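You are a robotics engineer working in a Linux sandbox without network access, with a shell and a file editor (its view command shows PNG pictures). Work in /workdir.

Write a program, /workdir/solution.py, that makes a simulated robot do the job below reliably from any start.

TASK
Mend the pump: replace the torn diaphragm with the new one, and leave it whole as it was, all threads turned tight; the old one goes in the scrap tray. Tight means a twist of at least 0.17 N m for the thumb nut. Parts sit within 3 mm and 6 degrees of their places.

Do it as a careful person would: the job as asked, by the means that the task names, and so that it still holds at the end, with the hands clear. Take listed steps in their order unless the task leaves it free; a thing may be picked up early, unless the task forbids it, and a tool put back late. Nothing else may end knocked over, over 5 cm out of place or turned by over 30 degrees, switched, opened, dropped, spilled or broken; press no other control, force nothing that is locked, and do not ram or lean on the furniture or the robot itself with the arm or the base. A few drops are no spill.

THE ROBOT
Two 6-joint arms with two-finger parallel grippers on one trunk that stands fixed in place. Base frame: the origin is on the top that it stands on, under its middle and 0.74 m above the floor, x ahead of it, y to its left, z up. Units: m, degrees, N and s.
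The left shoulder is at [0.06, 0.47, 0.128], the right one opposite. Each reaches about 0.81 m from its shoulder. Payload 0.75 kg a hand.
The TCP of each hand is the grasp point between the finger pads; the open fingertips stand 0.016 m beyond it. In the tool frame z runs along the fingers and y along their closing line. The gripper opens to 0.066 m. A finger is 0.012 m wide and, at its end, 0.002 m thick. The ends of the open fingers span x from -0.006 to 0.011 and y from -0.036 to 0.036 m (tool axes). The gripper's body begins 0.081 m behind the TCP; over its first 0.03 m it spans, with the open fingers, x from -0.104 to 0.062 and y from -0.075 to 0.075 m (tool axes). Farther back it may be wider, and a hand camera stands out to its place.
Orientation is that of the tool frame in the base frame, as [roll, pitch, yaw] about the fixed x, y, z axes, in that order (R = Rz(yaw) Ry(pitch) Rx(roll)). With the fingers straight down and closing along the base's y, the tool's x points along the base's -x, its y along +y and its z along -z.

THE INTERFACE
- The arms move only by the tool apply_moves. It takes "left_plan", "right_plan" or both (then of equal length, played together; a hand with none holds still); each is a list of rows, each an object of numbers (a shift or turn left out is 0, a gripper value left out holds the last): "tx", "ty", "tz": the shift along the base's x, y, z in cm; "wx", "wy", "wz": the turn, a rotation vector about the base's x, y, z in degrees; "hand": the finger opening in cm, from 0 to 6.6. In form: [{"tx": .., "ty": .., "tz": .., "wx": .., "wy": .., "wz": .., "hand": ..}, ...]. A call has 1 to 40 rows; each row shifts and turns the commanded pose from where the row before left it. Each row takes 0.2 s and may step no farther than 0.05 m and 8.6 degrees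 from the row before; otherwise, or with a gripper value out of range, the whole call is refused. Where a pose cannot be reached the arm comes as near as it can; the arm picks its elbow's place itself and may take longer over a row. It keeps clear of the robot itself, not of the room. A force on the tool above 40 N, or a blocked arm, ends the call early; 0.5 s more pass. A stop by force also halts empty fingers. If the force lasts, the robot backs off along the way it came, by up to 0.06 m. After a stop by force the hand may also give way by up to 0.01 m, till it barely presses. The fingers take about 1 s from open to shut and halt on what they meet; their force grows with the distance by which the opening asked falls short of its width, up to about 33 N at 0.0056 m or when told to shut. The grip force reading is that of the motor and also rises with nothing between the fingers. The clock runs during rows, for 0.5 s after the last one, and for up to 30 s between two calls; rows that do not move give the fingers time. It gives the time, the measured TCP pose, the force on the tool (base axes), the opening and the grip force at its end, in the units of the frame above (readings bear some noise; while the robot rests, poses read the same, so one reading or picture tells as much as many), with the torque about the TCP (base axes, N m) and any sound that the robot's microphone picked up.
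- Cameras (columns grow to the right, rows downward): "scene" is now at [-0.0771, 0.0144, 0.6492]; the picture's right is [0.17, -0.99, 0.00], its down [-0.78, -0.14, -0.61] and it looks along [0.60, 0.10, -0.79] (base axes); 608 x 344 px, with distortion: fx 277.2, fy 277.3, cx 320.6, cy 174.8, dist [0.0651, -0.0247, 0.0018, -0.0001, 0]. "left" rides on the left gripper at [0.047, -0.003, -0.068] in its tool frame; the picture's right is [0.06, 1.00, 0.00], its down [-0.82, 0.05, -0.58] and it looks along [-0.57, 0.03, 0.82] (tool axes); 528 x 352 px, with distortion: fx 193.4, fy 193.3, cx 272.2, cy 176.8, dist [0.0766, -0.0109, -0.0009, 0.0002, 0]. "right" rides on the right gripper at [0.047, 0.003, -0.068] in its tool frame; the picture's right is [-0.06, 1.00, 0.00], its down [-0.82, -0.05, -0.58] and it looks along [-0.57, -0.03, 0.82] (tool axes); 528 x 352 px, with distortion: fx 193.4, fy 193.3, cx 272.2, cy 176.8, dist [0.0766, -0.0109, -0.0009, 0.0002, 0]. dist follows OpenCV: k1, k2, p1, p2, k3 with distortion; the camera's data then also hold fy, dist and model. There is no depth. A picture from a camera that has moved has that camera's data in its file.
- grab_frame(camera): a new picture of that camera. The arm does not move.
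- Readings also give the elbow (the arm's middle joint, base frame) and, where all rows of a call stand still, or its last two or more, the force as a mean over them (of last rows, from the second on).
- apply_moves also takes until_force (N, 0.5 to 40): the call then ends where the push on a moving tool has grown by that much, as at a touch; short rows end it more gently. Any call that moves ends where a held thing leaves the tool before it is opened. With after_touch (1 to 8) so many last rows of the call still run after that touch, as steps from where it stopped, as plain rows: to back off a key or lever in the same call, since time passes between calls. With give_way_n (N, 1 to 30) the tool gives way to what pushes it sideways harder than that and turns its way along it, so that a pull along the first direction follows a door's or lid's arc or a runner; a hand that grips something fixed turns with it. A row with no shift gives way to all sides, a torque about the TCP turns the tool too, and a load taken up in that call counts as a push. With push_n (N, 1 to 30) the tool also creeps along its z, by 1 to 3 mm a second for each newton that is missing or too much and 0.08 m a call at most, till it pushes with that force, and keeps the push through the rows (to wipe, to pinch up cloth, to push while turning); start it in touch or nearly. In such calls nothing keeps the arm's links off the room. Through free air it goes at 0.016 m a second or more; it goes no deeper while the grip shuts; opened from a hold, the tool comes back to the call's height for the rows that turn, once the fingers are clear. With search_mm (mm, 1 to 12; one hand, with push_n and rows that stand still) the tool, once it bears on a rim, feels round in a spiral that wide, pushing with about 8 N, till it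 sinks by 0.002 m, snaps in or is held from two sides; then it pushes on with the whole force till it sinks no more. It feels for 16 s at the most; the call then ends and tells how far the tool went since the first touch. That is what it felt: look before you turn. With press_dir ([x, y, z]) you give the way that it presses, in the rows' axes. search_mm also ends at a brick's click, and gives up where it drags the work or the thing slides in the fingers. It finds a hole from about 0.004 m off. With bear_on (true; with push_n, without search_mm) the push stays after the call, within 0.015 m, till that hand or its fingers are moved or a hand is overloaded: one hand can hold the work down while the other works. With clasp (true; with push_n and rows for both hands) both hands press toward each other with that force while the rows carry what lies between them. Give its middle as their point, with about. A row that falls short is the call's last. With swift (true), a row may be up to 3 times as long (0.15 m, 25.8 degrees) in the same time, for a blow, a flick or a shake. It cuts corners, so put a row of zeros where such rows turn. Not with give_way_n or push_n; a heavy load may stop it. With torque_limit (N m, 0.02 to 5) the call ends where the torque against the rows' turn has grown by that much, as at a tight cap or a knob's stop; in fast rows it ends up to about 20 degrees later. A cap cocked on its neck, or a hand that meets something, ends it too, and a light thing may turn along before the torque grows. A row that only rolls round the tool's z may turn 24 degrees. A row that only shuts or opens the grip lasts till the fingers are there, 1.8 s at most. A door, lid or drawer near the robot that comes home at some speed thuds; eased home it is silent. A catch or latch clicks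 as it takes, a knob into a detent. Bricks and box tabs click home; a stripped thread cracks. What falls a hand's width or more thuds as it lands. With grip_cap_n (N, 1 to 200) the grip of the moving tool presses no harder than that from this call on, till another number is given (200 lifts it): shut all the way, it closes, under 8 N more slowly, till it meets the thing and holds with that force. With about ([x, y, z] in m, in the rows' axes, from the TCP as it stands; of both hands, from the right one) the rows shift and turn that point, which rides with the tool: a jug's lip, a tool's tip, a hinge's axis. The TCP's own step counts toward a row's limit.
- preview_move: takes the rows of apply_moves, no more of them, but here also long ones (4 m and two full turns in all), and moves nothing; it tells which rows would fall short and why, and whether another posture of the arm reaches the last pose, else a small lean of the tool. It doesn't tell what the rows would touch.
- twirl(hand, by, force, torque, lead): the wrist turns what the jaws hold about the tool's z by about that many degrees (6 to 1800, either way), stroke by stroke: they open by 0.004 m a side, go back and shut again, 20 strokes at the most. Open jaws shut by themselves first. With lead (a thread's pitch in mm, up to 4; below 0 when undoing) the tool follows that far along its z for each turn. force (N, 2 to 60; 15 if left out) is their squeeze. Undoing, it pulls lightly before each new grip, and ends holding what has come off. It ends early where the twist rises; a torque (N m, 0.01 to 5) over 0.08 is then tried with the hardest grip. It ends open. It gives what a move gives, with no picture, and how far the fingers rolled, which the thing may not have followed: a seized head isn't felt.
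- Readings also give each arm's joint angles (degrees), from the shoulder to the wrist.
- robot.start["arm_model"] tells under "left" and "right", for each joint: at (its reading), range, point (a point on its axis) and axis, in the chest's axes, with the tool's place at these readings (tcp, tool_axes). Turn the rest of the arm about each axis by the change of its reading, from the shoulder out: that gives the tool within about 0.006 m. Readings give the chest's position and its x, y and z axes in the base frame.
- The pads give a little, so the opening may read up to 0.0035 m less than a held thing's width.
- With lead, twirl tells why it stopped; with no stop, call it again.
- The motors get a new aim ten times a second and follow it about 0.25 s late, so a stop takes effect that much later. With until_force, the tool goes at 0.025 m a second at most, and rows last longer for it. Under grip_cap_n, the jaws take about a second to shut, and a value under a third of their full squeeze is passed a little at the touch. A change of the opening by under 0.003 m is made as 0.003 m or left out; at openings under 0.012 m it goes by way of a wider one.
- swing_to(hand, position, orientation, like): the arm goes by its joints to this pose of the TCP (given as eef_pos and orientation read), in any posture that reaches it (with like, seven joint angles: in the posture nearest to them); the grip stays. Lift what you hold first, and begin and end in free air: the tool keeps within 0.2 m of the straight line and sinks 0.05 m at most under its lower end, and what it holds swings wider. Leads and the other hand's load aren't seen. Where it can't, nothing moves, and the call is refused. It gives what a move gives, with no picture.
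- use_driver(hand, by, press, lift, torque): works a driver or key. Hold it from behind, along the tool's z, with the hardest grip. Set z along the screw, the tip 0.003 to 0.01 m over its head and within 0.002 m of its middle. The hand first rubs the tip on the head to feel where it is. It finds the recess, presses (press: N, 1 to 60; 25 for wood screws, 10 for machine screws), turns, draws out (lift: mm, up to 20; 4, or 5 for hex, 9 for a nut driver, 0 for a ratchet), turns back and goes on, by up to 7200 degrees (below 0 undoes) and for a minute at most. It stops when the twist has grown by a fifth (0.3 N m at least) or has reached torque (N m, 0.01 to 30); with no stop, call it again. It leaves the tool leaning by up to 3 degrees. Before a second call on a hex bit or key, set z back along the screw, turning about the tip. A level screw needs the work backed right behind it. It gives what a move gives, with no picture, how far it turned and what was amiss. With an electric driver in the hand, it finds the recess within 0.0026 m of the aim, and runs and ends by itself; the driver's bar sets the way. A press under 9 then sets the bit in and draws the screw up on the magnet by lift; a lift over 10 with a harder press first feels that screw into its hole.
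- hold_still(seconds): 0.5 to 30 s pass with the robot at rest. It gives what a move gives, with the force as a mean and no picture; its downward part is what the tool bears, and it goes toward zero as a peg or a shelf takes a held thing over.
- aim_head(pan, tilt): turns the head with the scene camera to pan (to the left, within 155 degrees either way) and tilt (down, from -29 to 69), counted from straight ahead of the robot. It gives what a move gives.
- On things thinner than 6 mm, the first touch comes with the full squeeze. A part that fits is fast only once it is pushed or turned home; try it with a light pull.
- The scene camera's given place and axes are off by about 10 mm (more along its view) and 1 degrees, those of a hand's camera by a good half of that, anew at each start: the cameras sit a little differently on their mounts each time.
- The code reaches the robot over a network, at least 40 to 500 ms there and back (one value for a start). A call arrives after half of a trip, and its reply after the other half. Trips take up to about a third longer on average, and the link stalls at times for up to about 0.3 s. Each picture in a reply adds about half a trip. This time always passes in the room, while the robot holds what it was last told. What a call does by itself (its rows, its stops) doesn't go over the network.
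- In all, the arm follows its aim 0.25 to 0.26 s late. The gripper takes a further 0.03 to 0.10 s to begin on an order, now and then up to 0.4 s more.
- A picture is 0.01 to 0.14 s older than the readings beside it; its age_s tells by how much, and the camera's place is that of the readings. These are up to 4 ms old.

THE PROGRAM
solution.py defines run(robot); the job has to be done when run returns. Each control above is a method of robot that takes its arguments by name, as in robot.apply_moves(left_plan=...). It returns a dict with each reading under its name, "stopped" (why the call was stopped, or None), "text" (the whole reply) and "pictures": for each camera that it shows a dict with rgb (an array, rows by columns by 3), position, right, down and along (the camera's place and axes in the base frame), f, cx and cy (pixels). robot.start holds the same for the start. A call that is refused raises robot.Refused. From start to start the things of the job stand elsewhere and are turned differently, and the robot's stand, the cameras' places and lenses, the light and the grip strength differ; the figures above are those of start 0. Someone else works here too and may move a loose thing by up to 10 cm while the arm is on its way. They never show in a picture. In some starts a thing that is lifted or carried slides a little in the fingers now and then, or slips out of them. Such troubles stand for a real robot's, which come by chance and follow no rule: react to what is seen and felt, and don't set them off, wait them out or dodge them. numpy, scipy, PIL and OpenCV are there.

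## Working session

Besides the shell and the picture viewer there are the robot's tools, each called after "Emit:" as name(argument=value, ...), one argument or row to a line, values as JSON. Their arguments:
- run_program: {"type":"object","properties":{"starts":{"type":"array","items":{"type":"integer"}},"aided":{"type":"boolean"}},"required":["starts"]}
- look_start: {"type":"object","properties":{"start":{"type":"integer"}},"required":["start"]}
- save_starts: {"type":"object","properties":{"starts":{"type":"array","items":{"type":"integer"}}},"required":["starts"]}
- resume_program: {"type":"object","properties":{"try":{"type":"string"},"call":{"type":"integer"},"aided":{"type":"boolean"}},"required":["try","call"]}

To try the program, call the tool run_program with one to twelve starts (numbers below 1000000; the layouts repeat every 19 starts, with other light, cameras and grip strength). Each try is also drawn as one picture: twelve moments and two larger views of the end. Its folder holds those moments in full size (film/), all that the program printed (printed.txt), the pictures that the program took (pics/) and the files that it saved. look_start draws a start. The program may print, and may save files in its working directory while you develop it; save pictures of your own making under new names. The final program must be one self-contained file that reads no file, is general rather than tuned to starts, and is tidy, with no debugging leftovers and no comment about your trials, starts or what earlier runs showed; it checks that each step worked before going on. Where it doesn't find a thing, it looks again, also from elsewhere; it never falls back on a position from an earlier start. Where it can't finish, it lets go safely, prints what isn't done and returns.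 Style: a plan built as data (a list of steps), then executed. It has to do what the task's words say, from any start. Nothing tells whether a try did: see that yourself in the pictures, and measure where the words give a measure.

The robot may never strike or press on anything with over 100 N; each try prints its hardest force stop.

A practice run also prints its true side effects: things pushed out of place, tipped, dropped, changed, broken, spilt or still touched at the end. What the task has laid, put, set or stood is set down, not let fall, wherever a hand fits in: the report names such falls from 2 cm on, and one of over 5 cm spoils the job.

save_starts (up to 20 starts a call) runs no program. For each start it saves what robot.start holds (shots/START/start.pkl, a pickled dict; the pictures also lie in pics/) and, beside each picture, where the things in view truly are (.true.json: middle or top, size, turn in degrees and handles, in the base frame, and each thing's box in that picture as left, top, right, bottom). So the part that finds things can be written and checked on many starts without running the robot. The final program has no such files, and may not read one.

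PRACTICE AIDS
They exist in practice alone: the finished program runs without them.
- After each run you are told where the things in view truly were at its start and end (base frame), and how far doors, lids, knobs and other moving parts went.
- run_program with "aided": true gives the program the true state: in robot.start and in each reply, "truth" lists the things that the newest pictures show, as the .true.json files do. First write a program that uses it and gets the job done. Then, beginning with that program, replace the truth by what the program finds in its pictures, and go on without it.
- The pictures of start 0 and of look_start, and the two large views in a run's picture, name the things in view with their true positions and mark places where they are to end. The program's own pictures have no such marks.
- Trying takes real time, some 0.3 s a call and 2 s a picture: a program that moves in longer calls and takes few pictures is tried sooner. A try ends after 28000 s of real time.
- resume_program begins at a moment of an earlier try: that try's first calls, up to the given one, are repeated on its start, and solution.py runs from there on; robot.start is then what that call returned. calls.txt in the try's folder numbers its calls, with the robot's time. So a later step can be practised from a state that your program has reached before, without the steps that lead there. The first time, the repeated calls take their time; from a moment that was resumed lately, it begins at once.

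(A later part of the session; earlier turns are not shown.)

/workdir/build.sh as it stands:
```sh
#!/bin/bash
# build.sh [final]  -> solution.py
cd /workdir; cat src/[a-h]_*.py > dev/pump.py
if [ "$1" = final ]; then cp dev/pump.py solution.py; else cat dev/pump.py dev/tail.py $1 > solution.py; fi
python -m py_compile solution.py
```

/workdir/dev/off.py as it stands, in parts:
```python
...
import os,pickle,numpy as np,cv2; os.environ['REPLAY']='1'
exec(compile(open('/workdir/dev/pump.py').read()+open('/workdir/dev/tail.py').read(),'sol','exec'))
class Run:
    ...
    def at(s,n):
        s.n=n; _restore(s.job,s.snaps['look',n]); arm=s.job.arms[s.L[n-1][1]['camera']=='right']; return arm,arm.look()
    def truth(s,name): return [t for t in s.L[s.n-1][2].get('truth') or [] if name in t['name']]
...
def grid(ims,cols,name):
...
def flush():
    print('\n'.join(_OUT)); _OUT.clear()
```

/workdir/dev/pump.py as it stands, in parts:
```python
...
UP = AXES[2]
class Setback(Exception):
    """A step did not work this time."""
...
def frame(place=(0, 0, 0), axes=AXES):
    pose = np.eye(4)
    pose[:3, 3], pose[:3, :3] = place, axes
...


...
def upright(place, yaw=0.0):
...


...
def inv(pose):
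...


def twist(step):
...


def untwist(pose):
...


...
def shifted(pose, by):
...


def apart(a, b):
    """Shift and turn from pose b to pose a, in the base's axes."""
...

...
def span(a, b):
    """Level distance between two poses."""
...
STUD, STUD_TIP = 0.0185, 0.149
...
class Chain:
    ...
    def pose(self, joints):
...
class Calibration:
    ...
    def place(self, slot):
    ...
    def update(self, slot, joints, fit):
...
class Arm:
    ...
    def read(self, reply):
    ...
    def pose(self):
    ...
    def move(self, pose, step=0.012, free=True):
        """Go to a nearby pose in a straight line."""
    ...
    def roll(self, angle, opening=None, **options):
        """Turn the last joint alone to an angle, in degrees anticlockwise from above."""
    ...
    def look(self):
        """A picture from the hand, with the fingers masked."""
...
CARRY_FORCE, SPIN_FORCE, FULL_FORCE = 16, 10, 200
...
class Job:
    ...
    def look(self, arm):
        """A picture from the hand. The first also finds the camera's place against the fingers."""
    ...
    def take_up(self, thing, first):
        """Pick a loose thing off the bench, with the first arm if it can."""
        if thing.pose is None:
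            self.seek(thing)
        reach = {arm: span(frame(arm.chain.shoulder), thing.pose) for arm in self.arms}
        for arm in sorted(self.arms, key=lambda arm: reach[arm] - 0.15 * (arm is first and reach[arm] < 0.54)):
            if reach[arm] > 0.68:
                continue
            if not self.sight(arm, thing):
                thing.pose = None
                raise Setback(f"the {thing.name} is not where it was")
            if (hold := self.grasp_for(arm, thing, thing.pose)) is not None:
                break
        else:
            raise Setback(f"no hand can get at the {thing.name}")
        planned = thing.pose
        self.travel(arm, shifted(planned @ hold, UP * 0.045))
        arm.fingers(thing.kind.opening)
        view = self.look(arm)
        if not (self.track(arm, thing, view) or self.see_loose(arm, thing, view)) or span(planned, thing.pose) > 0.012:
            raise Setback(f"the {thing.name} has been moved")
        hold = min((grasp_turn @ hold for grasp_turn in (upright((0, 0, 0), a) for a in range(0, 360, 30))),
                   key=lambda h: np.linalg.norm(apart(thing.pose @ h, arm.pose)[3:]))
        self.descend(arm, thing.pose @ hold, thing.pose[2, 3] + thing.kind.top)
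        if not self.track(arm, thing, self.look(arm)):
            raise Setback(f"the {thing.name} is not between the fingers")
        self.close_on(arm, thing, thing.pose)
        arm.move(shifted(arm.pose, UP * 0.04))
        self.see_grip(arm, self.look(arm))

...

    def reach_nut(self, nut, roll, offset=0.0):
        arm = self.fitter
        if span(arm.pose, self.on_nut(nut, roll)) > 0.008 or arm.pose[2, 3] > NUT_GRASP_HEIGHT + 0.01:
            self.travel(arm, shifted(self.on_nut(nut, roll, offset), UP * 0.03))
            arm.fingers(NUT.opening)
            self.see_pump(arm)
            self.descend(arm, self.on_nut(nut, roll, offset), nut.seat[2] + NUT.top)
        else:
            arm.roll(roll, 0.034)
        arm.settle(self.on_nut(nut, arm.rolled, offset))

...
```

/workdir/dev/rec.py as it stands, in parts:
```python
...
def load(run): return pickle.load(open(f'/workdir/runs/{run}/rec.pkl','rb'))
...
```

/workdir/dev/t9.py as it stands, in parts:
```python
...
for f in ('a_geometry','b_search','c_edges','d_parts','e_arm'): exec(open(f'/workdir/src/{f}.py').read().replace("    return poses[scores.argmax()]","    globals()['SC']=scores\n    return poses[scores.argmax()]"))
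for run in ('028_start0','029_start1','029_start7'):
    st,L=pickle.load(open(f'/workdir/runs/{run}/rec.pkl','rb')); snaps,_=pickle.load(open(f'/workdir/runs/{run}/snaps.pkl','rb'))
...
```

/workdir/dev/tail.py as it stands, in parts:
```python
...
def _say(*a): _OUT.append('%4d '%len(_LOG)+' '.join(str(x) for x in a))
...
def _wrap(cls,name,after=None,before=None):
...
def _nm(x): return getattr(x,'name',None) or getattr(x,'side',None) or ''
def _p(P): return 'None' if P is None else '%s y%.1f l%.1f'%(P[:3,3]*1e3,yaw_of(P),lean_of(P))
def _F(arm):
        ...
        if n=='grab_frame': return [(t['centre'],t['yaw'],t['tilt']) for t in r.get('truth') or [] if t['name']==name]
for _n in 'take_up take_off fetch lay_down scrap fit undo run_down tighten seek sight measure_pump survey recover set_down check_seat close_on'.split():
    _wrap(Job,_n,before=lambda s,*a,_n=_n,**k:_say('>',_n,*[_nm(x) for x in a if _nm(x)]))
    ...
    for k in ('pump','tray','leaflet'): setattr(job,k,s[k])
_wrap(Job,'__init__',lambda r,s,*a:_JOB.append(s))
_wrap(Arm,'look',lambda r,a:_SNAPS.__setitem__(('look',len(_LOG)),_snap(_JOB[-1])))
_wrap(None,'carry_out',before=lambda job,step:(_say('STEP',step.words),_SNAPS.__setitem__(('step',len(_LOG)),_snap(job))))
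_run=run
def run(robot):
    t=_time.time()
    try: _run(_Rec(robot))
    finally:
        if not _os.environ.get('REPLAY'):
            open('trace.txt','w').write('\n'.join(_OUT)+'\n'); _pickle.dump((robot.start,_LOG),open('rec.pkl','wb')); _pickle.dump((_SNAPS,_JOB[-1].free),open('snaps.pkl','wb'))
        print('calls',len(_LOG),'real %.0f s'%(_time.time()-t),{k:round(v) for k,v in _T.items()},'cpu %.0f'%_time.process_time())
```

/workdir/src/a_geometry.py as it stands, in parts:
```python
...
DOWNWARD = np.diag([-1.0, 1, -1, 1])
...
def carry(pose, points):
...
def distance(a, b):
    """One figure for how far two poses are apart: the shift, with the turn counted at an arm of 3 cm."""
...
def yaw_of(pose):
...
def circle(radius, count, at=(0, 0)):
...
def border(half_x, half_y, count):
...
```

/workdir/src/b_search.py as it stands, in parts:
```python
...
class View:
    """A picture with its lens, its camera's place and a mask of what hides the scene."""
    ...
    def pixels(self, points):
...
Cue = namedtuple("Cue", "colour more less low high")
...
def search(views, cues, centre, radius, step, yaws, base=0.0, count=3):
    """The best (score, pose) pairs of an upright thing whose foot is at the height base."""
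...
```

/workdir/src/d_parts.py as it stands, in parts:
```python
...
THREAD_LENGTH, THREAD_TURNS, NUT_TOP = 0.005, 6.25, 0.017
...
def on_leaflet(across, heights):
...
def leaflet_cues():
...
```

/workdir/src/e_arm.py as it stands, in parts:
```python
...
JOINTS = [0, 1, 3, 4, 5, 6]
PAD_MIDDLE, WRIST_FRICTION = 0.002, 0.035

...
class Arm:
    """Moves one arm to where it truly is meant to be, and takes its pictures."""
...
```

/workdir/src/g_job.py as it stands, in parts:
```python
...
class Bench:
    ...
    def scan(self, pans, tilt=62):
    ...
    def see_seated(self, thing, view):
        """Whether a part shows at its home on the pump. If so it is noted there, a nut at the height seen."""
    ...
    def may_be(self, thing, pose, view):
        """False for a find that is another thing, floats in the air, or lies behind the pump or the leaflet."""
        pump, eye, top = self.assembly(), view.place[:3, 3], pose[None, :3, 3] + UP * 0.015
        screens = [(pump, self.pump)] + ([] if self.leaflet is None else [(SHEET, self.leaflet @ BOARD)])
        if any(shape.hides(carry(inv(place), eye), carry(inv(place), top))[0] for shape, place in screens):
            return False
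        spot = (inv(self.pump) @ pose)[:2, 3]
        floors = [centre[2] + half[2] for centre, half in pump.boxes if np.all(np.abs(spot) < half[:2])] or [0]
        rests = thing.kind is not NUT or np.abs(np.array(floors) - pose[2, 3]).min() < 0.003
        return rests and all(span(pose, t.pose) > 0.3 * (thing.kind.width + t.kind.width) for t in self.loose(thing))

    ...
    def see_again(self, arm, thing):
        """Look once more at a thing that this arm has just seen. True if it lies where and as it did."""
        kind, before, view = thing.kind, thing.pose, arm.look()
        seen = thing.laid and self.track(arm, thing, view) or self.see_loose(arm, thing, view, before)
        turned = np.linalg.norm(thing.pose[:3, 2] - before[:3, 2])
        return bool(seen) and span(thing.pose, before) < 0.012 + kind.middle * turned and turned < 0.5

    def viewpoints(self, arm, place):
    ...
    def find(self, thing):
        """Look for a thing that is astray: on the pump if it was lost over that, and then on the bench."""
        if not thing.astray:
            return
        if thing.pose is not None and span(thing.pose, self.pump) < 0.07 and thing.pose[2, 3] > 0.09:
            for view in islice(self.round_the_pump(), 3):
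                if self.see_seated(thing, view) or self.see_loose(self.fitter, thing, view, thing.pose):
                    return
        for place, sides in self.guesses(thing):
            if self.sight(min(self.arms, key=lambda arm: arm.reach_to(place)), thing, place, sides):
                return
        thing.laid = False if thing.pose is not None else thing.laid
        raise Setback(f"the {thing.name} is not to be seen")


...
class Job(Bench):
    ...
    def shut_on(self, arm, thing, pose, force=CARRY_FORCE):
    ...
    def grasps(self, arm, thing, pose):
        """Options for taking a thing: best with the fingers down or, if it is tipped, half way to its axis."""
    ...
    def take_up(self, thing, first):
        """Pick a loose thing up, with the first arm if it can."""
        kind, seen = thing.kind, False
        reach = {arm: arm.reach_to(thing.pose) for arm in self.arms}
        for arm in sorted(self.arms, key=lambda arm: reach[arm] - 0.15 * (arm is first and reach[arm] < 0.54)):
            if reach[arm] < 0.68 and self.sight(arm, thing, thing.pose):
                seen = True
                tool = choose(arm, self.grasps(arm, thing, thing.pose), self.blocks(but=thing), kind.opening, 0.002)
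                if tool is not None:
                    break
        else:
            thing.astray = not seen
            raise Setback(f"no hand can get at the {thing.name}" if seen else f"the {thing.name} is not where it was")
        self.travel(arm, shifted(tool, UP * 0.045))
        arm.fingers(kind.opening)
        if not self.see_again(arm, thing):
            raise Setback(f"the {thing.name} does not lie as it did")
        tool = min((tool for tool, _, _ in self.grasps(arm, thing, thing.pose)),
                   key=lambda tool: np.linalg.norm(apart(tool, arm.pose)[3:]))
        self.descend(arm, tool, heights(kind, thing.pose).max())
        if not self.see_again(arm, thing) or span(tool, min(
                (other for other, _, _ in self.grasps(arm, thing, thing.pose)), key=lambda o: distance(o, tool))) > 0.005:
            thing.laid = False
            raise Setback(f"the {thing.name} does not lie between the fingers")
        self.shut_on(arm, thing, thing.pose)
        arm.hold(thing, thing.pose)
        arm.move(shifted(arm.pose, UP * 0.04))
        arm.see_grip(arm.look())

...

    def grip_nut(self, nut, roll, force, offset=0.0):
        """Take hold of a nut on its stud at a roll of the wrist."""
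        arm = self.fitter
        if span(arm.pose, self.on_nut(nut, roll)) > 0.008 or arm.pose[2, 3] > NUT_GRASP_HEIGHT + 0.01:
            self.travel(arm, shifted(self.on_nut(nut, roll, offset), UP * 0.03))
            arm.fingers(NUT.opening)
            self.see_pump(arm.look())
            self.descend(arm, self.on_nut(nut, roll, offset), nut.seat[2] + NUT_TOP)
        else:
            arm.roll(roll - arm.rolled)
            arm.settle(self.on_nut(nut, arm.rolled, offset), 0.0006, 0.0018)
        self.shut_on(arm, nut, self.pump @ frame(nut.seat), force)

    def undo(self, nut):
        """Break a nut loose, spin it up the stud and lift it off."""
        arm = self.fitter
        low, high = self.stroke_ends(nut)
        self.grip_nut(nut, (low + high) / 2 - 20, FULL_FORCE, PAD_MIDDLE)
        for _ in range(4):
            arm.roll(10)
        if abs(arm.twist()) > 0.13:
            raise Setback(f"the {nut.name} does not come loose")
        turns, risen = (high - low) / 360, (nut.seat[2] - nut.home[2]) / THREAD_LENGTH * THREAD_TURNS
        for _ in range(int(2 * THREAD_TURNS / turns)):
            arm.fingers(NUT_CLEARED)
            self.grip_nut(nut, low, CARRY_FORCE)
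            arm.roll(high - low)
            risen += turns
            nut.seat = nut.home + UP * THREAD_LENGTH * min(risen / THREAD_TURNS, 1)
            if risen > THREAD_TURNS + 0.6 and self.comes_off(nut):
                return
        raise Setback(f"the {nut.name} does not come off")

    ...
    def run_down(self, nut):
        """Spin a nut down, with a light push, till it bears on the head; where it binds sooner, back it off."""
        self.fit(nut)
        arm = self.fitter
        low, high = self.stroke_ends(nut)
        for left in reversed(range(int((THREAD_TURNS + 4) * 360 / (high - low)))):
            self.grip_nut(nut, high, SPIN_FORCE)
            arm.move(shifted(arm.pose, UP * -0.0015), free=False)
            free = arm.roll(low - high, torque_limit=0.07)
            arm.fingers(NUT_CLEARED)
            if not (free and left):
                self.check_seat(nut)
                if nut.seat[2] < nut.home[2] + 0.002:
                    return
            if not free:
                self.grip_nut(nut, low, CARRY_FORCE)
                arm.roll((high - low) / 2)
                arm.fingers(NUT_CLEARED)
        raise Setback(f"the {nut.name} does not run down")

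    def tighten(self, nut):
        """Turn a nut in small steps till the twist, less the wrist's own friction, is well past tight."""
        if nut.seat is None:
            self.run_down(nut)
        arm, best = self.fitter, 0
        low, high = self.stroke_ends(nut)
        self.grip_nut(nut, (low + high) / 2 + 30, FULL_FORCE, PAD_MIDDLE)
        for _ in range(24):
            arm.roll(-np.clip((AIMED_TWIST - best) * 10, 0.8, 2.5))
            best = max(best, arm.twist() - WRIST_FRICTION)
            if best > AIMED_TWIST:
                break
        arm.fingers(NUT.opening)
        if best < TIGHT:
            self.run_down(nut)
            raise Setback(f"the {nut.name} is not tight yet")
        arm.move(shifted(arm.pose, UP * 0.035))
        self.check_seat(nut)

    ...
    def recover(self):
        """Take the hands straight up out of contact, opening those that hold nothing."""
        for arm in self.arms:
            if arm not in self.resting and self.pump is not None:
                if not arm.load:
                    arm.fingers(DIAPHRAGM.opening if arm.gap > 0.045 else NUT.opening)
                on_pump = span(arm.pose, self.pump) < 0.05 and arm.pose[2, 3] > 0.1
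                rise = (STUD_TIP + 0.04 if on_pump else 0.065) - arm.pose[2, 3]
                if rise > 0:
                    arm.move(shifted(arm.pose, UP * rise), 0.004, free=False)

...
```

```bash
cd /workdir; cat > dev/ed.py <<'E'
def sub(f,a,b,n=1):
    import glob; f=glob.glob('/workdir/src/%s_*.py'%f)[0] if len(f)==1 else f
    s=open(f).read(); assert s.count(a)==n,(f,a,s.count(a)); open(f,'w').write(s.replace(a,b))
E
PYTHONPATH=dev python - <<'E'
from ed import sub
sub('g','''        thing.laid = False if thing.pose is not None else thing.laid
''','')
sub('g','''        kind, before, view = thing.kind, thing.pose, arm.look()
''','''        before, view = thing.pose, arm.look()
''')
sub('g','''        turned = np.linalg.norm(thing.pose[:3, 2] - before[:3, 2])
        return bool(seen) and span(thing.pose, before) < 0.012 + kind.middle * turned and turned < 0.5
''','''        return seen and span(thing.pose, before) < 0.012 and thing.pose[:3, 2] @ before[:3, 2] > 0.87
''')
sub('g','0.3 * (thing.kind.width','0.4 * (thing.kind.width')
sub('g','''key=lambda arm: reach[arm] - 0.15 * (arm is first and reach[arm] < 0.54)):''','''key=lambda arm: 0 if arm is first and reach[arm] < 0.58 else reach[arm]):''')
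sub('g','''            thing.astray = not seen
            raise Setback(f"no hand can get at the {thing.name}" if seen else f"the {thing.name} is not where it was")
''','''            thing.place(thing.pose, astray=not seen)
            raise Setback(f"no hand can get at the {thing.name}" if seen else f"the {thing.name} is not where it was")
''')
sub('g','''        if not self.see_again(arm, thing) or span(tool, min(
                (other for other, _, _ in self.grasps(arm, thing, thing.pose)), key=lambda o: distance(o, tool))) > 0.005:
''','''        if not self.see_again(arm, thing):
''')
sub('g','''    def grip_nut(self, nut, roll, force, offset=0.0):
        """Take hold of a nut on its stud at a roll of the wrist."""
''','''    def reach_nut(self, nut, roll, offset=0.0):
        """Bring the open fingers round a nut on its stud, at a roll of the wrist."""
''')
sub('g','''0.0006, 0.0018)
        self.shut_on(arm, nut, self.pump @ frame(nut.seat), force)
''','''0.0006, 0.0018)

    def grip_nut(self, nut, force):
        self.shut_on(self.fitter, nut, self.pump @ frame(nut.seat), force)

    def stroke(self, nut, start, end, force, push=0.0, **options):
        """Turn a nut from one roll of the wrist to another. False if a torque limit ended it."""
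        arm = self.fitter
        self.reach_nut(nut, start)
        self.grip_nut(nut, force)
        if push:
            arm.move(shifted(arm.pose, UP * -push), free=False)
        return arm.roll(end - start, **options)
''')
sub('g','''        self.grip_nut(nut, (low + high) / 2 - 20, FULL_FORCE, PAD_MIDDLE)
''','''        self.reach_nut(nut, (low + high) / 2 - 20, PAD_MIDDLE)
        self.grip_nut(nut, FULL_FORCE)
''')
sub('g','''            self.grip_nut(nut, low, CARRY_FORCE)
            arm.roll(high - low)
''','''            self.stroke(nut, low, high, CARRY_FORCE)
''')
sub('g','''            self.grip_nut(nut, high, SPIN_FORCE)
            arm.move(shifted(arm.pose, UP * -0.0015), free=False)
            free = arm.roll(low - high, torque_limit=0.07)
''','''            free = self.stroke(nut, high, low, SPIN_FORCE, push=0.0015, torque_limit=0.07)
''')
sub('g','''                if nut.seat[2] < nut.home[2] + 0.002:
                    return
''','''                if nut.seat[2] < nut.home[2] + 0.002:
                    arm.move(shifted(arm.pose, UP * 0.035))
                    return
''')
sub('g','''                self.grip_nut(nut, low, CARRY_FORCE)
                arm.roll((high - low) / 2)
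''','''                self.stroke(nut, (low + high) / 2, high, CARRY_FORCE)
''')
sub('g','''        self.grip_nut(nut, (low + high) / 2 + 30, FULL_FORCE, PAD_MIDDLE)
''','''        self.reach_nut(nut, (low + high) / 2 + 30, PAD_MIDDLE)
        arm.roll(-8)
        friction = max(arm.twist(), 0.02)
        self.grip_nut(nut, FULL_FORCE)
''')
sub('g','arm.twist() - WRIST_FRICTION','arm.twist() - friction')
sub('g','(STUD_TIP + 0.04 if on_pump','(STUD_TIP + 0.05 if on_pump')
sub('e','PAD_MIDDLE, WRIST_FRICTION = 0.002, 0.035','PAD_MIDDLE = 0.002')
t='/workdir/dev/tail.py'
s=open(t).read()
a=s.index("for _n in 'take_up"); b=s.index("_wrap(Job,'__init__'")
s=s[:a]+'''for _n in 'take_up take_off fetch lay_down scrap fit undo run_down tighten sight measure_pump survey recover set_down check_seat shut_on see_tray'.split():
    _wrap(Job,_n,before=lambda s,*a,_n=_n,**k:_say('>',_n,*[_nm(x) for x in a if _nm(x)]))
_wrap(Job,'find',before=lambda s,t:t.astray and _say('> find',t.name,_p(t.pose)))
def _m(r,view,shape,guess,spread,*a,**k):
    _say('      fit#%d q%.2f'%(len(_FITS),r.quality),untwist(inv(guess)@r.pose)*_MM); _FITS.append((view,shape,r,a[0] if a else ()) if _os.environ.get('REPLAY') else None)
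_wrap(None,'measure',_m)
_wrap(None,'search',lambda r,*a,**k:_say('      search',*['%.2f %s'%(s,_p(P)) for s,P in r[:2]]))
_wrap(None,'covered',lambda r,v,c,*a:_say('    covered',c,'%.3f'%r))
_wrap(None,'likeliest_lie',lambda r,v,p:_say('      lie',len(v),_p(r)))
_wrap(None,'best_route',lambda r,arm,*a:_say('    route',arm.side,r and [(arm.chain.pose(q)[:3,3]*1e3).round() for q in r]))
_wrap(Arm,'settle',lambda r,a,P,*x:_say('    settle',apart(a.pose,P)*_MM))
_wrap(Arm,'lower',lambda r,a,P:_say('    lower',apart(a.pose,P)*_MM,_F(a)))
_wrap(Arm,'roll',lambda r,a,by,**k:_say('    roll %.0f'%a.rolled,'Mz',_LOG[-1][2][a.side+'_torque'][2],_F(a),'gap',a.gap,r) if a.gap<0.03 else None)
_wrap(Arm,'twist',lambda r,a:_say('    twist %.3f'%r))
_wrap(Arm,'see_grip',lambda r,a,v:_say('    grip',untwist(a.grip@DOWNWARD)*_MM,'gap',a.gap,'square',a.holds_square,'world',_p(a.pose@a.grip)))
_wrap(Job,'track',lambda r,s,a,t,v,**k:_say('    track',t.name,r and _p(t.pose),r and [round(float(t.kind.mark(v,r.pose@upright((0,0,0),k))),2) for k in t.kind.alike]))
_wrap(Job,'see_seated',lambda r,s,t,v:_say('    seated',t.name,r,None if t.seat is None else t.seat*1e3))
_wrap(Job,'measure_pump',lambda r,s:_say('    pump',_p(s.pump),np.degrees(s.fitter.calibration.state[:6]),s.fitter.calibration.state[6:12]*_MM))
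import copy as _copy
_SNAPS={}; _JOB=[]; _AK=('command','way','grip','grip_seen','finger_quality')
def _snap(job):
    return _copy.deepcopy(dict(arms=[dict(cal={k:getattr(a.calibration,k) for k in ('state','spread','anchors','nominal_mount')},fr=vars(a.friction),load=a.load and a.load.name,
        **{k:getattr(a,k) for k in _AK+('joints','gap')},resting=a in job.resting) for a in job.arms],
        things=[{k:v for k,v in vars(t).items() if k not in ('kind','views')} for t in job.things],fitter=job.fitter and job.fitter.side,**{k:getattr(job,k) for k in ('pump','tray','leaflet')}))
def _restore(job,s,live=False):
    s=_copy.deepcopy(s)
    for t,d in zip(job.things,s['things']): vars(t).update(d); t.views=[]
    job.resting.clear()
    for a,d in zip(job.arms,s['arms']):
        vars(a.calibration).update(d['cal']); vars(a.friction).update(d['fr']); a.load=next((t for t in job.things if t.name==d['load']),None)
        for k in _AK+(() if live else ('joints','gap')): setattr(a,k,d.get(k))
        if d['resting']: job.resting.add(a)
    job.fitter=next((a for a in job.arms if a.side==s['fitter']),None)
    for k in ('pump','tray','leaflet'): setattr(job,k,s[k])
'''+s[b:]
s=s.replace("before=lambda job,step:(","before=lambda job,step,**k:(")
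s=s.replace("_run=run\n","_print=print\ndef print(*a,**k): _say('!!',*a); _print('[%d]'%len(_LOG),*a,**k)\n_run=run\n").replace("print('calls'","_print('calls'")
open(t,'w').write(s)
sub('/workdir/dev/off.py',"print('\\n'.join(_OUT)); _OUT.clear()","_print('\\n'.join(_OUT)); _OUT.clear()\nprint=_print")
E
./build.sh; python -m pyflakes dev/pump.py 2>/dev/null | head; awk 'length>120{print FILENAME": "FNR}' src/*.py; cd dev; time python s4.py
```

```text
start0 | valve 0.91/0.44 d 16 y   5 0.5s | new d 1.00/0.56 d 16 y  -3 0.2s | mend  0.61/0.17 d 14 y  -4 0.1s | repai ?? 0.71 [-0.2  0.1] 48
start1 | valve 0.94/0.38 d  8 y   5 0.5s | new d 0.92/0.53 d  8 y   9 0.2s | mend  0.69/0.19 d  6 y  -3 0.1s | repai ?? 0.84 [-0.2  0.1] 44
start2 | valve 0.95/0.57 d  8 y   5 0.5s | new d 0.99/0.62 d  9 y  -1 0.2s | mend  0.57/0.18 d 23 y   4 0.1s | repai ?? 0.83 [-0.1  0.2] 48
start3 | valve 0.91/0.50 d 18 y  -5 0.5s | new d 0.93/0.66 d 21 y   4 0.2s | mend  0.72/0.20 d 16 y   2 0.1s | repai 0.72/0.50 d 25 y   1 0.4s
start5 | valve 0.94/0.52 d  2 y  -5 0.5s | new d 0.99/0.44 d  4 y   0 0.2s | mend  0.75/0.20 d  9 y   1 0.1s | repai 0.80/0.50 d  7 y   1 0.4s
start6 | valve 0.92/0.52 d  9 y   5 0.5s | new d 1.00/0.60 d  8 y   6 0.2s | mend  0.72/0.20 d 18 y   1 0.1s | repai ?? 0.84 [-0.1  0.2] 56
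start7 | valve 0.85/0.47 d  2 y   0 0.4s | new d 0.92/0.45 d  8 y  -2 0.2s | mend  0.67/0.19 d  8 y   6 0.1s | repai ?? 0.64 [-0.2 -0.2] 68
start8 | valve 0.95/0.52 d 17 y  -5 0.4s | new d 1.00/0.63 d 19 y  -2 0.2s | mend  0.80/0.29 d 16 y  -2 0.1s | repai 0.82/0.51 d 25 y   2 0.3s
start9 | valve 0.94/0.42 d 10 y   5 0.4s | new d 0.81/0.49 d 12 y  -1 0.2s | mend  0.73/0.23 d 12 y   0 0.1s | repai ?? 0.81 [-0.2  0.1] 56
start10 | valve 0.92/0.50 d 13 y   5 0.4s | new d 0.97/0.50 d 11 y  -7 0.2s | mend  0.74/0.21 d 12 y   0 0.1s | repai ?? 0.78 [-0.1  0.2] 56
start11 | valve 0.89/0.54 d 12 y   5 0.4s | new d 0.97/0.50 d 15 y  -1 0.2s | mend  0.67/0.17 d 16 y   1 0.1s | repai ?? 0.85 [-0.2  0.1] 44
start12 | valve 0.86/0.55 d 18 y   5 0.4s | new d 0.99/0.61 d 20 y   5 0.2s | mend  0.70/0.19 d 30 y   2 0.1s | repai ?? 0.80 [-0.2  0.1] 56
start13 | valve 0.91/0.58 d  4 y   5 0.4s | new d 0.98/0.62 d 10 y  -3 0.2s | mend  0.75/0.20 d  6 y  -2 0.1s | repai ?? 0.82 [-0.2  0.1] 48
start14 | valve 0.88/0.50 d 13 y   5 0.4s | new d 0.84/0.45 d 25 y -11 0.2s | mend  0.74/0.19 d 13 y   2 0.1s | repai 0.78/0.59 d 27 y  -1 0.3s
start15 | valve 0.81/0.41 d  3 y  -5 0.4s | new d 0.95/0.54 d  1 y  -1 0.2s | mend  0.62/0.17 d 14 y   1 0.1s | repai ?? 0.81 [-0.2  0.1] 44
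start16 | valve 0.87/0.43 d  6 y   0 0.5s | new d 0.96/0.44 d  7 y  -2 0.2s | mend  0.79/0.21 d  9 y  -1 0.1s | repai ?? 0.78 [-0.2 -0.2] 68
start17 | valve 0.97/0.43 d 20 y   0 0.5s | new d 0.96/0.54 d 17 y  -3 0.2s | mend  0.71/0.17 d 22 y   2 0.1s | repai ?? 0.88 [0.7 0.1] -88
start18 | valve 0.86/0.54 d  7 y   5 0.5s | new d 0.88/0.59 d  5 y   2 0.2s | mend  0.72/0.19 d 13 y   4 0.1s | repai ?? 0.76 [-0.1  0.1] 44
start23 | valve 0.93/0.40 d 11 y  -5 0.5s | new d 0.92/0.65 d  6 y  -1 0.2s | mend  0.72/0.21 d  4 y   3 0.1s | repai 0.63/0.50 d116 y  -6 0.4s
real	0m21.232s
user	0m21.116s
sys	0m0.243s
```

```bash
cd /workdir/dev; cat > s5.py <<'E'
from off import *
import glob,sys
np.set_printoptions(precision=3)
d=glob.glob('/workdir/runs/02[56]_start%s/scan.pkl'%sys.argv[1])[0]
st,L=pickle.load(open(d,'rb')); tr={t['name']:t for T in [st['truth']]+[l[1] for l in L] for t in T}
V=[View(p) for p,_ in L]; V0=View(st['pictures']['scene'])
print(tr.get('repair leaflet'))
res=search(V+[V0],leaflet_cues(),(.1,0),.75,.01,range(0,360,4))
for s,P in res: print(s,_p(P))
ims=[]
t=tr['repair leaflet']
for v in V+[V0]:
    im=v.picture['rgb'][...,::-1].copy()
    for P,col in ((res[0][1],(255,0,255)),(upright((*t['centre'][:2],0),t['yaw']),(0,255,255))):
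        for c in leaflet_cues():
            for p in v.pixels(carry(P,c.more)): cv2.circle(im,(int(p[0]),int(p[1])),2,col,-1)
    ims.append(im)
grid(ims,2,'s5.png')
E
python s5.py 23
```

```text
{'name': 'repair leaflet', 'centre': [0.373, -0.473, 0.133], 'size': [0.42, 0.193, 0.265], 'yaw': 134.0, 'tilt': 0, 'foot_top_z': [0.0, 0.265]}Traceback (most recent call last):
  File "/workdir/dev/s5.py", line 9, in <module>
    for s,P in res: print(s,_p(P))
                            ^^
NameError: name '_p' is not defined. Did you mean: 'np'?
```

View /workdir/pics/s5.png

```text
The path /workdir/pics/s5.png does not exist. Please provide a valid path.
```

```bash
cd /workdir/dev; sed -i 's/^from off import \*/from off import *\nfrom off import _p/' s5.py; python s5.py 23
```

```text
{'name': 'repair leaflet', 'centre': [0.373, -0.473, 0.133], 'size': [0.42, 0.193, 0.265], 'yaw': 134.0, 'tilt': 0, 'foot_top_z': [0.0, 0.265]}
0.6264483111533561 [ 450. -560.    0.] y128.0 l0.0
0.5034609772041461 [ 240. -360.    0.] y132.0 l0.0
0.4383655201412226 [840. -30.   0.] y-44.0 l0.0
```

View /workdir/pics/s5.png

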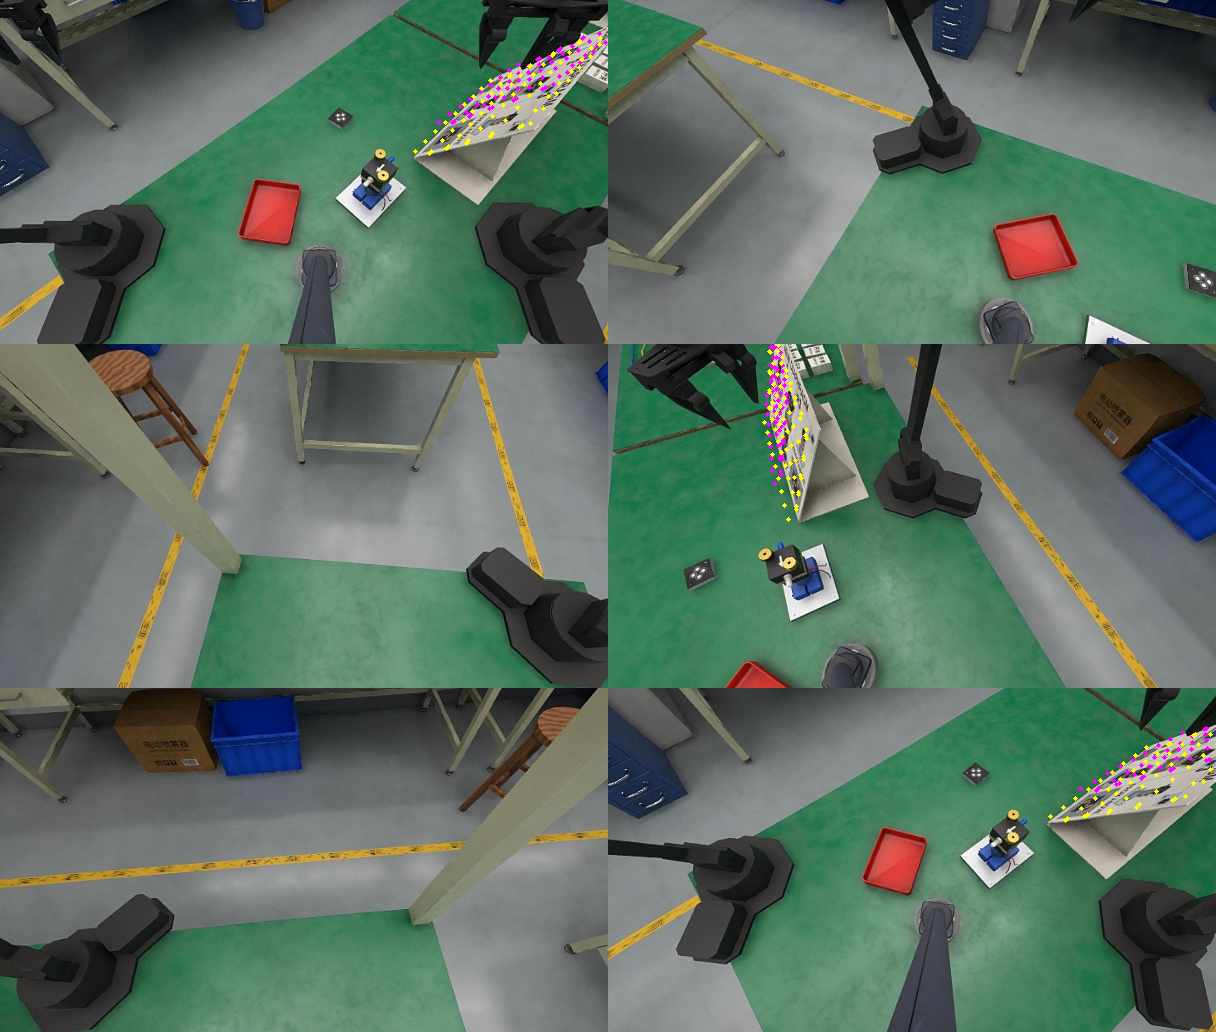

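```bash
cd /workdir/dev; cat > s6.py <<'E'
from off import *
from off import _p
import glob,sys
def cues2():
    across, upward = np.linspace(-0.19, 0.19, 9), (0.04, 0.09, 0.14, 0.19, 0.24)
    c=leaflet_cues()
    return c+[Cue("green", at(0, border(0.228,0.115,6)), at(0, border(0.195,0.082,6)), 0, 0.7)]
def cues3():
    ys=np.linspace(-0.08,0.08,5)
    return leaflet_cues()+[Cue("green", at(0,[(s*0.228,y) for y in ys]), at(0,[(s*0.195,y) for y in ys]), -0.4, 0.9) for s in (-1,1)]
for d in sorted(glob.glob('/workdir/runs/02[56]_*/scan.pkl'),key=lambda s:int(s.split('start')[1].split('/')[0])):
    st,L=pickle.load(open(d,'rb')); tr={t['name']:t for T in [st['truth']]+[l[1] for l in L] for t in T}
    V=[View(p) for p,_ in L]+[View(st['pictures']['scene'])]; t=tr.get('repair leaflet')
    o=[d.split('/')[3][9:].rjust(2),str(t and (t['centre'][:2],t['yaw'])).ljust(26)]
    for c in (leaflet_cues(),cues2(),cues3()):
        r=search(V,c,(.1,0),.75,.01,range(0,360,4)); o.append('%.2f/%.2f %5.0f %5.0f %4.0f'%(r[0][0],r[1][0],*r[0][1][:2,3]*1e3,yaw_of(r[0][1])))
    print(' | '.join(o))
E
python s6.py
```

```text
 0 | None                       | 0.71/0.52  -210    90   48 | 0.63/0.47  -210    90   48 | 0.59/0.53  -210    90   48
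 1 | None                       | 0.84/0.53  -190    80   44 | 0.80/0.50  -190    80   44 | 0.71/0.55  -180    80   44
 2 | None                       | 0.83/0.48  -130   160   48 | 0.83/0.45  -130   160   48 | 0.74/0.52  -130   160   48
 3 | ([0.441, 0.163], -149.0)   | 0.72/0.50   430   140 -148 | 0.72/0.46   430   140 -148 | 0.65/0.45   440   140 -148
 5 | ([0.432, 0.177], -137.0)   | 0.80/0.50   430   170 -136 | 0.79/0.46   430   170 -136 | 0.75/0.46   430   170 -136
 6 | None                       | 0.84/0.52  -130   170   56 | 0.83/0.50  -130   170   56 | 0.73/0.53  -130   170   56
 7 | None                       | 0.64/0.49  -200  -180   68 | 0.62/0.42  -200  -180   68 | 0.58/0.44  -200  -180   68
 8 | ([0.509, 0.125], -118.0)   | 0.82/0.51   510   100 -116 | 0.81/0.49   510   100 -116 | 0.75/0.45   510   100 -120
 9 | None                       | 0.81/0.53  -190    90   56 | 0.77/0.51  -190    90   56 | 0.64/0.56  -190    90   56
10 | None                       | 0.78/0.51  -130   160   56 | 0.77/0.47  -130   160   56 | 0.69/0.53  -130   160   56
11 | None                       | 0.85/0.51  -160   140   44 | 0.83/0.50  -160   140   44 | 0.76/0.53  -150   140   44
12 | None                       | 0.80/0.52  -190   100   56 | 0.75/0.47  -190   100   56 | 0.72/0.54  -190   100   56
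13 | None                       | 0.82/0.47  -240    90   48 | 0.78/0.44  -240    90   48 | 0.70/0.46  -240    90   48
14 | ([0.435, 0.112], -139.0)   | 0.78/0.59   420    90 -140 | 0.75/0.55   430    90 -140 | 0.69/0.50   440   100 -136
15 | None                       | 0.81/0.48  -190   120   44 | 0.73/0.46  -190   120   44 | 0.69/0.47  -190   120   44
16 | None                       | 0.78/0.47  -200  -230   68 | 0.74/0.45  -190  -230   68 | 0.68/0.48  -200  -230   68
17 | None                       | 0.88/0.55   670    70  -88 | 0.81/0.49   670    70  -88 | 0.80/0.49   650    70  -96
18 | None                       | 0.76/0.50  -150   140   44 | 0.76/0.47  -150   140   44 | 0.71/0.49  -150   140   44
23 | ([0.373, -0.473], 134.0)   | 0.63/0.50   450  -560  128 | 0.62/0.52   380  -480  136 | 0.59/0.48   380  -480  136
```

```bash
cd /workdir; PYTHONPATH=dev python - <<'E'
from ed import sub
sub('d','''            Cue("white", on_leaflet(across, [0.252]), on_leaflet(across, [0.285]), -0.3, 0.8)] + [''','''            Cue("green", at(0, border(0.228, 0.115, 6)), at(0, border(0.195, 0.082, 6)), 0, 0.7),
            Cue("white", on_leaflet(across, [0.252]), on_leaflet(across, [0.285]), -0.3, 0.8)] + [''')
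sub('g','score > 0.52 else','score > 0.48 else')
E
./build.sh; cd dev; cat > t11.py <<'E'
from off import *
from off import _p,_OUT,_MM
import glob,time
starts=[(d.split('/')[3],pickle.load(open(d,'rb'))) for d in sorted(glob.glob('/workdir/shots/*/start.pkl'))]+[('23',pickle.load(open('/workdir/runs/026_start23/scan.pkl','rb'))[0])]
for name,st in starts:
    class R: start=st
    o=[name.rjust(2)]
    for side in ('left','right'):
        t=time.time(); a=Arm(R,side); o.append('%s %s %.1fs'%(_OUT[-1].split()[2],a.calibration.state[6:12]*_MM,time.time()-t))
    print(*o)
E
python t11.py
cat > t12.py <<'E'
from off import *
from off import _p,_OUT,_MM,_restore
for run in ('029_start7','029_start1','028_start0'):
    R=Run(run); job=R.job
    for n in R.looks:
        arm,view=R.at(n)
        for t in job.things: t.astray=False
        if arm is not job.fitter or arm.load: continue
        if span(arm.pose,job.pump)>0.08 or n<20: continue
        o=[]
        for k,t in enumerate(job.things[:4]):
            arm,view=R.at(n); was=t.seat; 
            above=[x for x in job.things if x.seat is not None and x.seat[2]>t.home[2]+0.006]
            below=[x for x in job.things if x.seat is not None and x.seat[2]<t.home[2]-0.006]
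            if above or len(below)<{0:2,1:2,2:1,3:0}[k]: continue
            if k==3 and job.new.seat is not None: was=job.new.seat; job.new.seat=None
            t.seat=None; _OUT.clear(); r=job.see_seated(t,view)
            tz=[x['centre'][2] for x in R.truth('nut') if k<2 and np.hypot(*(np.array(x['centre'][:2])-carry(job.pump,t.home)[:2]))<0.02]
            o.append('%s %s->%s pump %s fit %s %s %s'%(t.name[:6],was is not None,r,_OUT[0].split()[2],_OUT[1].split()[2],'%.1f'%(t.seat[2]*1e3) if r and k<2 else '',tz or ''))
        print(run,n,' | '.join(o))
E
python t12.py
```

```text
 0 q0.99 [-0.9  0.3 -1.6  0.4  0.4  0.4] 0.4s q0.99 [-2.2 -0.5  0.9  0.  -0.  -0. ] 0.4s
 1 q1.00 [  2.7  -1.2 -10.8  -0.    0.3   0. ] 0.4s q0.96 [ 6.7 -5.2 -7.8 -0.  -0.   0.2] 0.4s
10 q1.00 [ -4.4  -0.8 -10.7   0.1  -0.1  -0.2] 0.4s q0.99 [ 0.9 -2.2  6.6 -0.  -0.4 -0.1] 0.4s
11 q1.00 [ 2.5  6.1 -8.4 -0.   0.1 -0.1] 0.4s q0.99 [-0.5 -5.3  0.5 -0.2 -0.3 -0.5] 0.4s
12 q1.00 [-0.7 -3.1 -6.  -0.3  0.3  0.7] 0.4s q1.00 [-0.6  1.1  5.9 -0.3 -0.   0.9] 0.4s
13 q1.00 [-2.4 -4.7  3.9 -0.4  0.2  0.2] 0.4s q0.99 [ 8.2  1.3 -0.8 -1.   0.1 -0.1] 0.4s
14 q0.99 [-7.4 -0.4 10.7  0.1 -0.3  0.5] 0.4s q0.99 [ 8.7 -0.6  7.  -0.3  0.1 -0.7] 0.4s
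15 q1.00 [ 1.7 -2.4  1.7 -0.5  0.2  0.1] 0.4s q1.00 [-5.4 -4.5 -5.4  0.1  0.   0.8] 0.4s
16 q1.00 [-1.4 -4.7 -8.3 -0.1  0.1  0.3] 0.4s q1.00 [-0.7  0.9 -3.6 -0.   0.1  0.8] 0.4s
17 q1.00 [ 0.5  8.8  1.7 -0.1 -0.  -0.2] 0.4s q0.99 [ 1.9 -3.  11.4  0.1 -0.4  0.4] 0.4s
18 q0.99 [-4.8 -5.3 -4.6 -0.1 -0.  -0.6] 0.4s q1.00 [ 1.2  0.6  3.1 -0.2 -0.3  0.7] 0.4s
 2 q1.00 [-3.5  0.8 -6.9 -0.3 -0.1  0.4] 0.4s q0.99 [-5.3 -3.4  4.1  0.1 -0.1 -0.4] 0.4s
 3 q0.97 [ 4.1 -0.3  2.5 -0.4  0.1  0.1] 0.4s q0.99 [-0.2 -3.2 10.8 -0.3 -0.2  0.5] 0.4s
 5 q0.96 [ 3.9 -1.9 -9.4  0.3  0.1 -0.4] 0.4s q0.99 [ 2.5 -2.8 11.9  0.1 -0.3 -0.1] 0.4s
 6 q1.00 [ 0.1  3.7 -3.6 -0.6 -0.2 -0.4] 0.4s q1.00 [-2.9 -1.2 -9.1 -0.  -0.2 -0.3] 0.4s
 7 q0.99 [-3.4 -2.4  7.1 -0.7  0.1  0.5] 0.4s q1.00 [-2.4 -2.9  5.4  0.2 -0.4  0.4] 0.4s
 8 q0.99 [ 2.8  3.4 -9.5 -0.   0.3 -0.4] 0.4s q1.00 [ 1.9 -4.2 -4.9  0.1 -0.   0.1] 0.4s
 9 q1.00 [-1.6  1.6  0.6 -0.  -0.  -0.1] 0.4s q1.00 [-1.2 -1.2  1.8 -0.3 -0.5 -0.1] 0.4s
23 q1.00 [ 3.1  0.2 -0.  -0.4 -0.2  0.2] 0.4s q0.98 [-5.4 -4.  -5.2 -0.2  0.1  0.2] 0.4s
029_start7 22 first  True->False pump q0.36 fit q0.00   | second True->False pump q0.37 fit q0.07  
029_start7 23 first  True->False pump q0.38 fit q0.00   | second True->False pump q0.38 fit q0.06  
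029_start7 25 first  True->True pump q0.77 fit q0.74 138.0 [0.146] | second True->True pump q0.81 fit q0.88 139.7 [0.146]
029_start7 27 first  True->True pump q0.79 fit q0.93 138.0 [0.146] | second True->True pump q0.83 fit q0.88 138.5 [0.146]
029_start7 32 first  True->True pump q0.79 fit q0.79 139.7 [0.146] | second True->True pump q0.78 fit q0.70 139.4 [0.146]
029_start7 34 first  True->True pump q0.79 fit q0.78 138.4 [0.146] | second True->True pump q0.77 fit q0.83 138.0 [0.146]
029_start7 38 first  True->True pump q0.78 fit q0.76 139.2 [0.146] | second True->True pump q0.79 fit q0.82 139.3 [0.146]
029_start7 42 first  True->True pump q0.82 fit q0.80 138.0 [0.146] | second True->True pump q0.87 fit q0.82 138.7 [0.146]
029_start7 159 first  False->False pump q0.81 fit q0.00   | second True->True pump q0.78 fit q0.82 138.0 [0.146]
029_start7 308 first  False->False pump q0.87 fit q0.20   | second False->False pump q0.87 fit q0.36   | head True->True pump q0.34 fit q0.86  
029_start7 324 first  False->False pump q0.87 fit q0.15   | second False->False pump q0.87 fit q0.32   | head True->True pump q0.37 fit q0.82  
029_start7 347 head False->False pump q0.89 fit q0.43   | torn d True->True pump q0.62 fit q0.90  
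029_start7 366 head False->False pump q0.77 fit q0.37   | torn d True->True pump q0.51 fit q0.79  
029_start7 468 head False->False pump q0.93 fit q0.42   | torn d True->True pump q0.60 fit q0.96  
029_start7 548 first  False->False pump q0.90 fit q0.22   | second False->False pump q0.90 fit q0.33   | head True->True pump q0.39 fit q0.89  
029_start7 589 first  True->True pump q0.88 fit q0.94 142.3 [0.151] | second False->False pump q0.94 fit q0.09  
029_start7 595 first  True->True pump q0.81 fit q0.98 143.0 [0.151] | second False->False pump q0.89 fit q0.35  
029_start7 717 first  True->False pump q0.86 fit q0.00  [0.147] | second True->True pump q0.80 fit q0.86 142.7 [0.151]
029_start7 723 first  True->True pump q0.79 fit q0.94 139.6 [0.147] | second True->True pump q0.80 fit q0.89 142.9 [0.151]
029_start7 851 first  True->True pump q0.85 fit q0.91 138.0 [0.147] | second True->True pump q0.89 fit q0.96 138.7 [0.147]
029_start7 871 first  True->True pump q0.83 fit q0.89 138.0 [0.147] | second True->True pump q0.90 fit q0.91 138.7 [0.147]
029_start7 877 first  True->True pump q0.78 fit q0.94 138.5 [0.147] | second True->True pump q0.79 fit q0.86 138.0 [0.147]
029_start7 898 first  True->True pump q0.77 fit q0.91 138.6 [0.147] | second True->True pump q0.77 fit q0.88 138.0 [0.147]
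029_start1 22 first  True->False pump q0.28 fit q0.00   | second True->False pump q0.28 fit q0.00  
029_start1 23 first  True->False pump q0.32 fit q0.00   | second True->False pump q0.32 fit q0.00  
029_start1 25 first  True->True pump q0.80 fit q0.79 139.0 [0.146] | second True->True pump q0.81 fit q0.73 139.4 [0.146]
029_start1 27 first  True->True pump q0.83 fit q0.79 139.1 [0.146] | second True->True pump q0.85 fit q0.85 139.7 [0.146]
029_start1 31 first  True->True pump q0.86 fit q0.76 138.6 [0.146] | second True->True pump q0.83 fit q0.62 138.5 [0.146]
029_start1 33 first  True->True pump q0.83 fit q0.73 138.6 [0.146] | second True->True pump q0.81 fit q0.84 139.0 [0.146]
029_start1 37 first  True->True pump q0.77 fit q0.84 139.0 [0.146] | second True->True pump q0.77 fit q0.65 138.7 [0.146]
029_start1 41 first  True->True pump q0.74 fit q0.74 138.0 [0.146] | second True->False pump q0.81 fit q0.75  [0.146]
029_start1 162 first  False->False pump q0.82 fit q0.24   | second True->True pump q0.80 fit q0.73 138.0 [0.146]
029_start1 301 first  False->False pump q0.87 fit q0.14   | second False->False pump q0.87 fit q0.19   | head True->True pump q0.53 fit q0.85  
029_start1 315 first  False->False pump q0.82 fit q0.17   | second False->False pump q0.82 fit q0.15   | head True->True pump q0.43 fit q0.82  
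029_start1 340 head False->False pump q0.88 fit q0.30   | torn d True->True pump q0.73 fit q0.92  
029_start1 358 head False->False pump q0.80 fit q0.34   | torn d True->True pump q0.63 fit q0.80  
028_start0 22 first  True->False pump q0.31 fit q0.00   | second True->False pump q0.33 fit q0.00  
028_start0 23 first  True->False pump q0.35 fit q0.00   | second True->False pump q0.34 fit q0.00  
028_start0 25 first  True->True pump q0.80 fit q0.76 138.1 [0.146] | second True->True pump q0.84 fit q0.58 140.7 [0.146]
028_start0 27 first  True->True pump q0.81 fit q0.88 138.0 [0.146] | second True->True pump q0.88 fit q0.75 139.3 [0.146]
028_start0 31 first  True->True pump q0.87 fit q0.85 139.4 [0.146] | second True->True pump q0.88 fit q0.69 139.0 [0.146]
028_start0 33 first  True->True pump q0.85 fit q0.71 138.8 [0.146] | second True->True pump q0.80 fit q0.92 139.1 [0.146]
028_start0 37 first  True->True pump q0.79 fit q0.80 140.1 [0.146] | second True->True pump q0.79 fit q0.69 140.1 [0.146]
028_start0 41 first  True->True pump q0.78 fit q0.86 138.0 [0.146] | second True->True pump q0.82 fit q0.76 139.0 [0.146]
028_start0 144 first  False->False pump q0.82 fit q0.22   | second True->True pump q0.84 fit q0.66 138.0 [0.146]
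028_start0 250 first  False->False pump q0.86 fit q0.17   | second False->False pump q0.86 fit q0.32   | head True->True pump q0.41 fit q0.88  
028_start0 262 first  False->False pump q0.79 fit q0.17   | second False->False pump q0.79 fit q0.14   | head True->True pump q0.35 fit q0.83  
028_start0 285 head False->False pump q0.86 fit q0.39   | torn d True->True pump q0.69 fit q0.94  
028_start0 303 head False->False pump q0.65 fit q0.35   | torn d True->True pump q0.51 fit q0.80  
028_start0 444 head False->False pump q0.90 fit q0.36   | torn d True->True pump q0.72 fit q0.96  
028_start0 500 first  False->False pump q0.87 fit q0.12   | second False->False pump q0.87 fit q0.22   | head True->True pump q0.45 fit q0.89  
```

```bash
cd /workdir; PYTHONPATH=dev python - <<'E'
from ed import sub
sub('g','fit.quality < 0.55 or np.hypot','fit.quality < 0.52 or np.hypot')
sub('g','nut.home[2] + 0.002:','nut.home[2] + THREAD_LENGTH / 2:')
E
./build.sh
```

```text
(no output)
```

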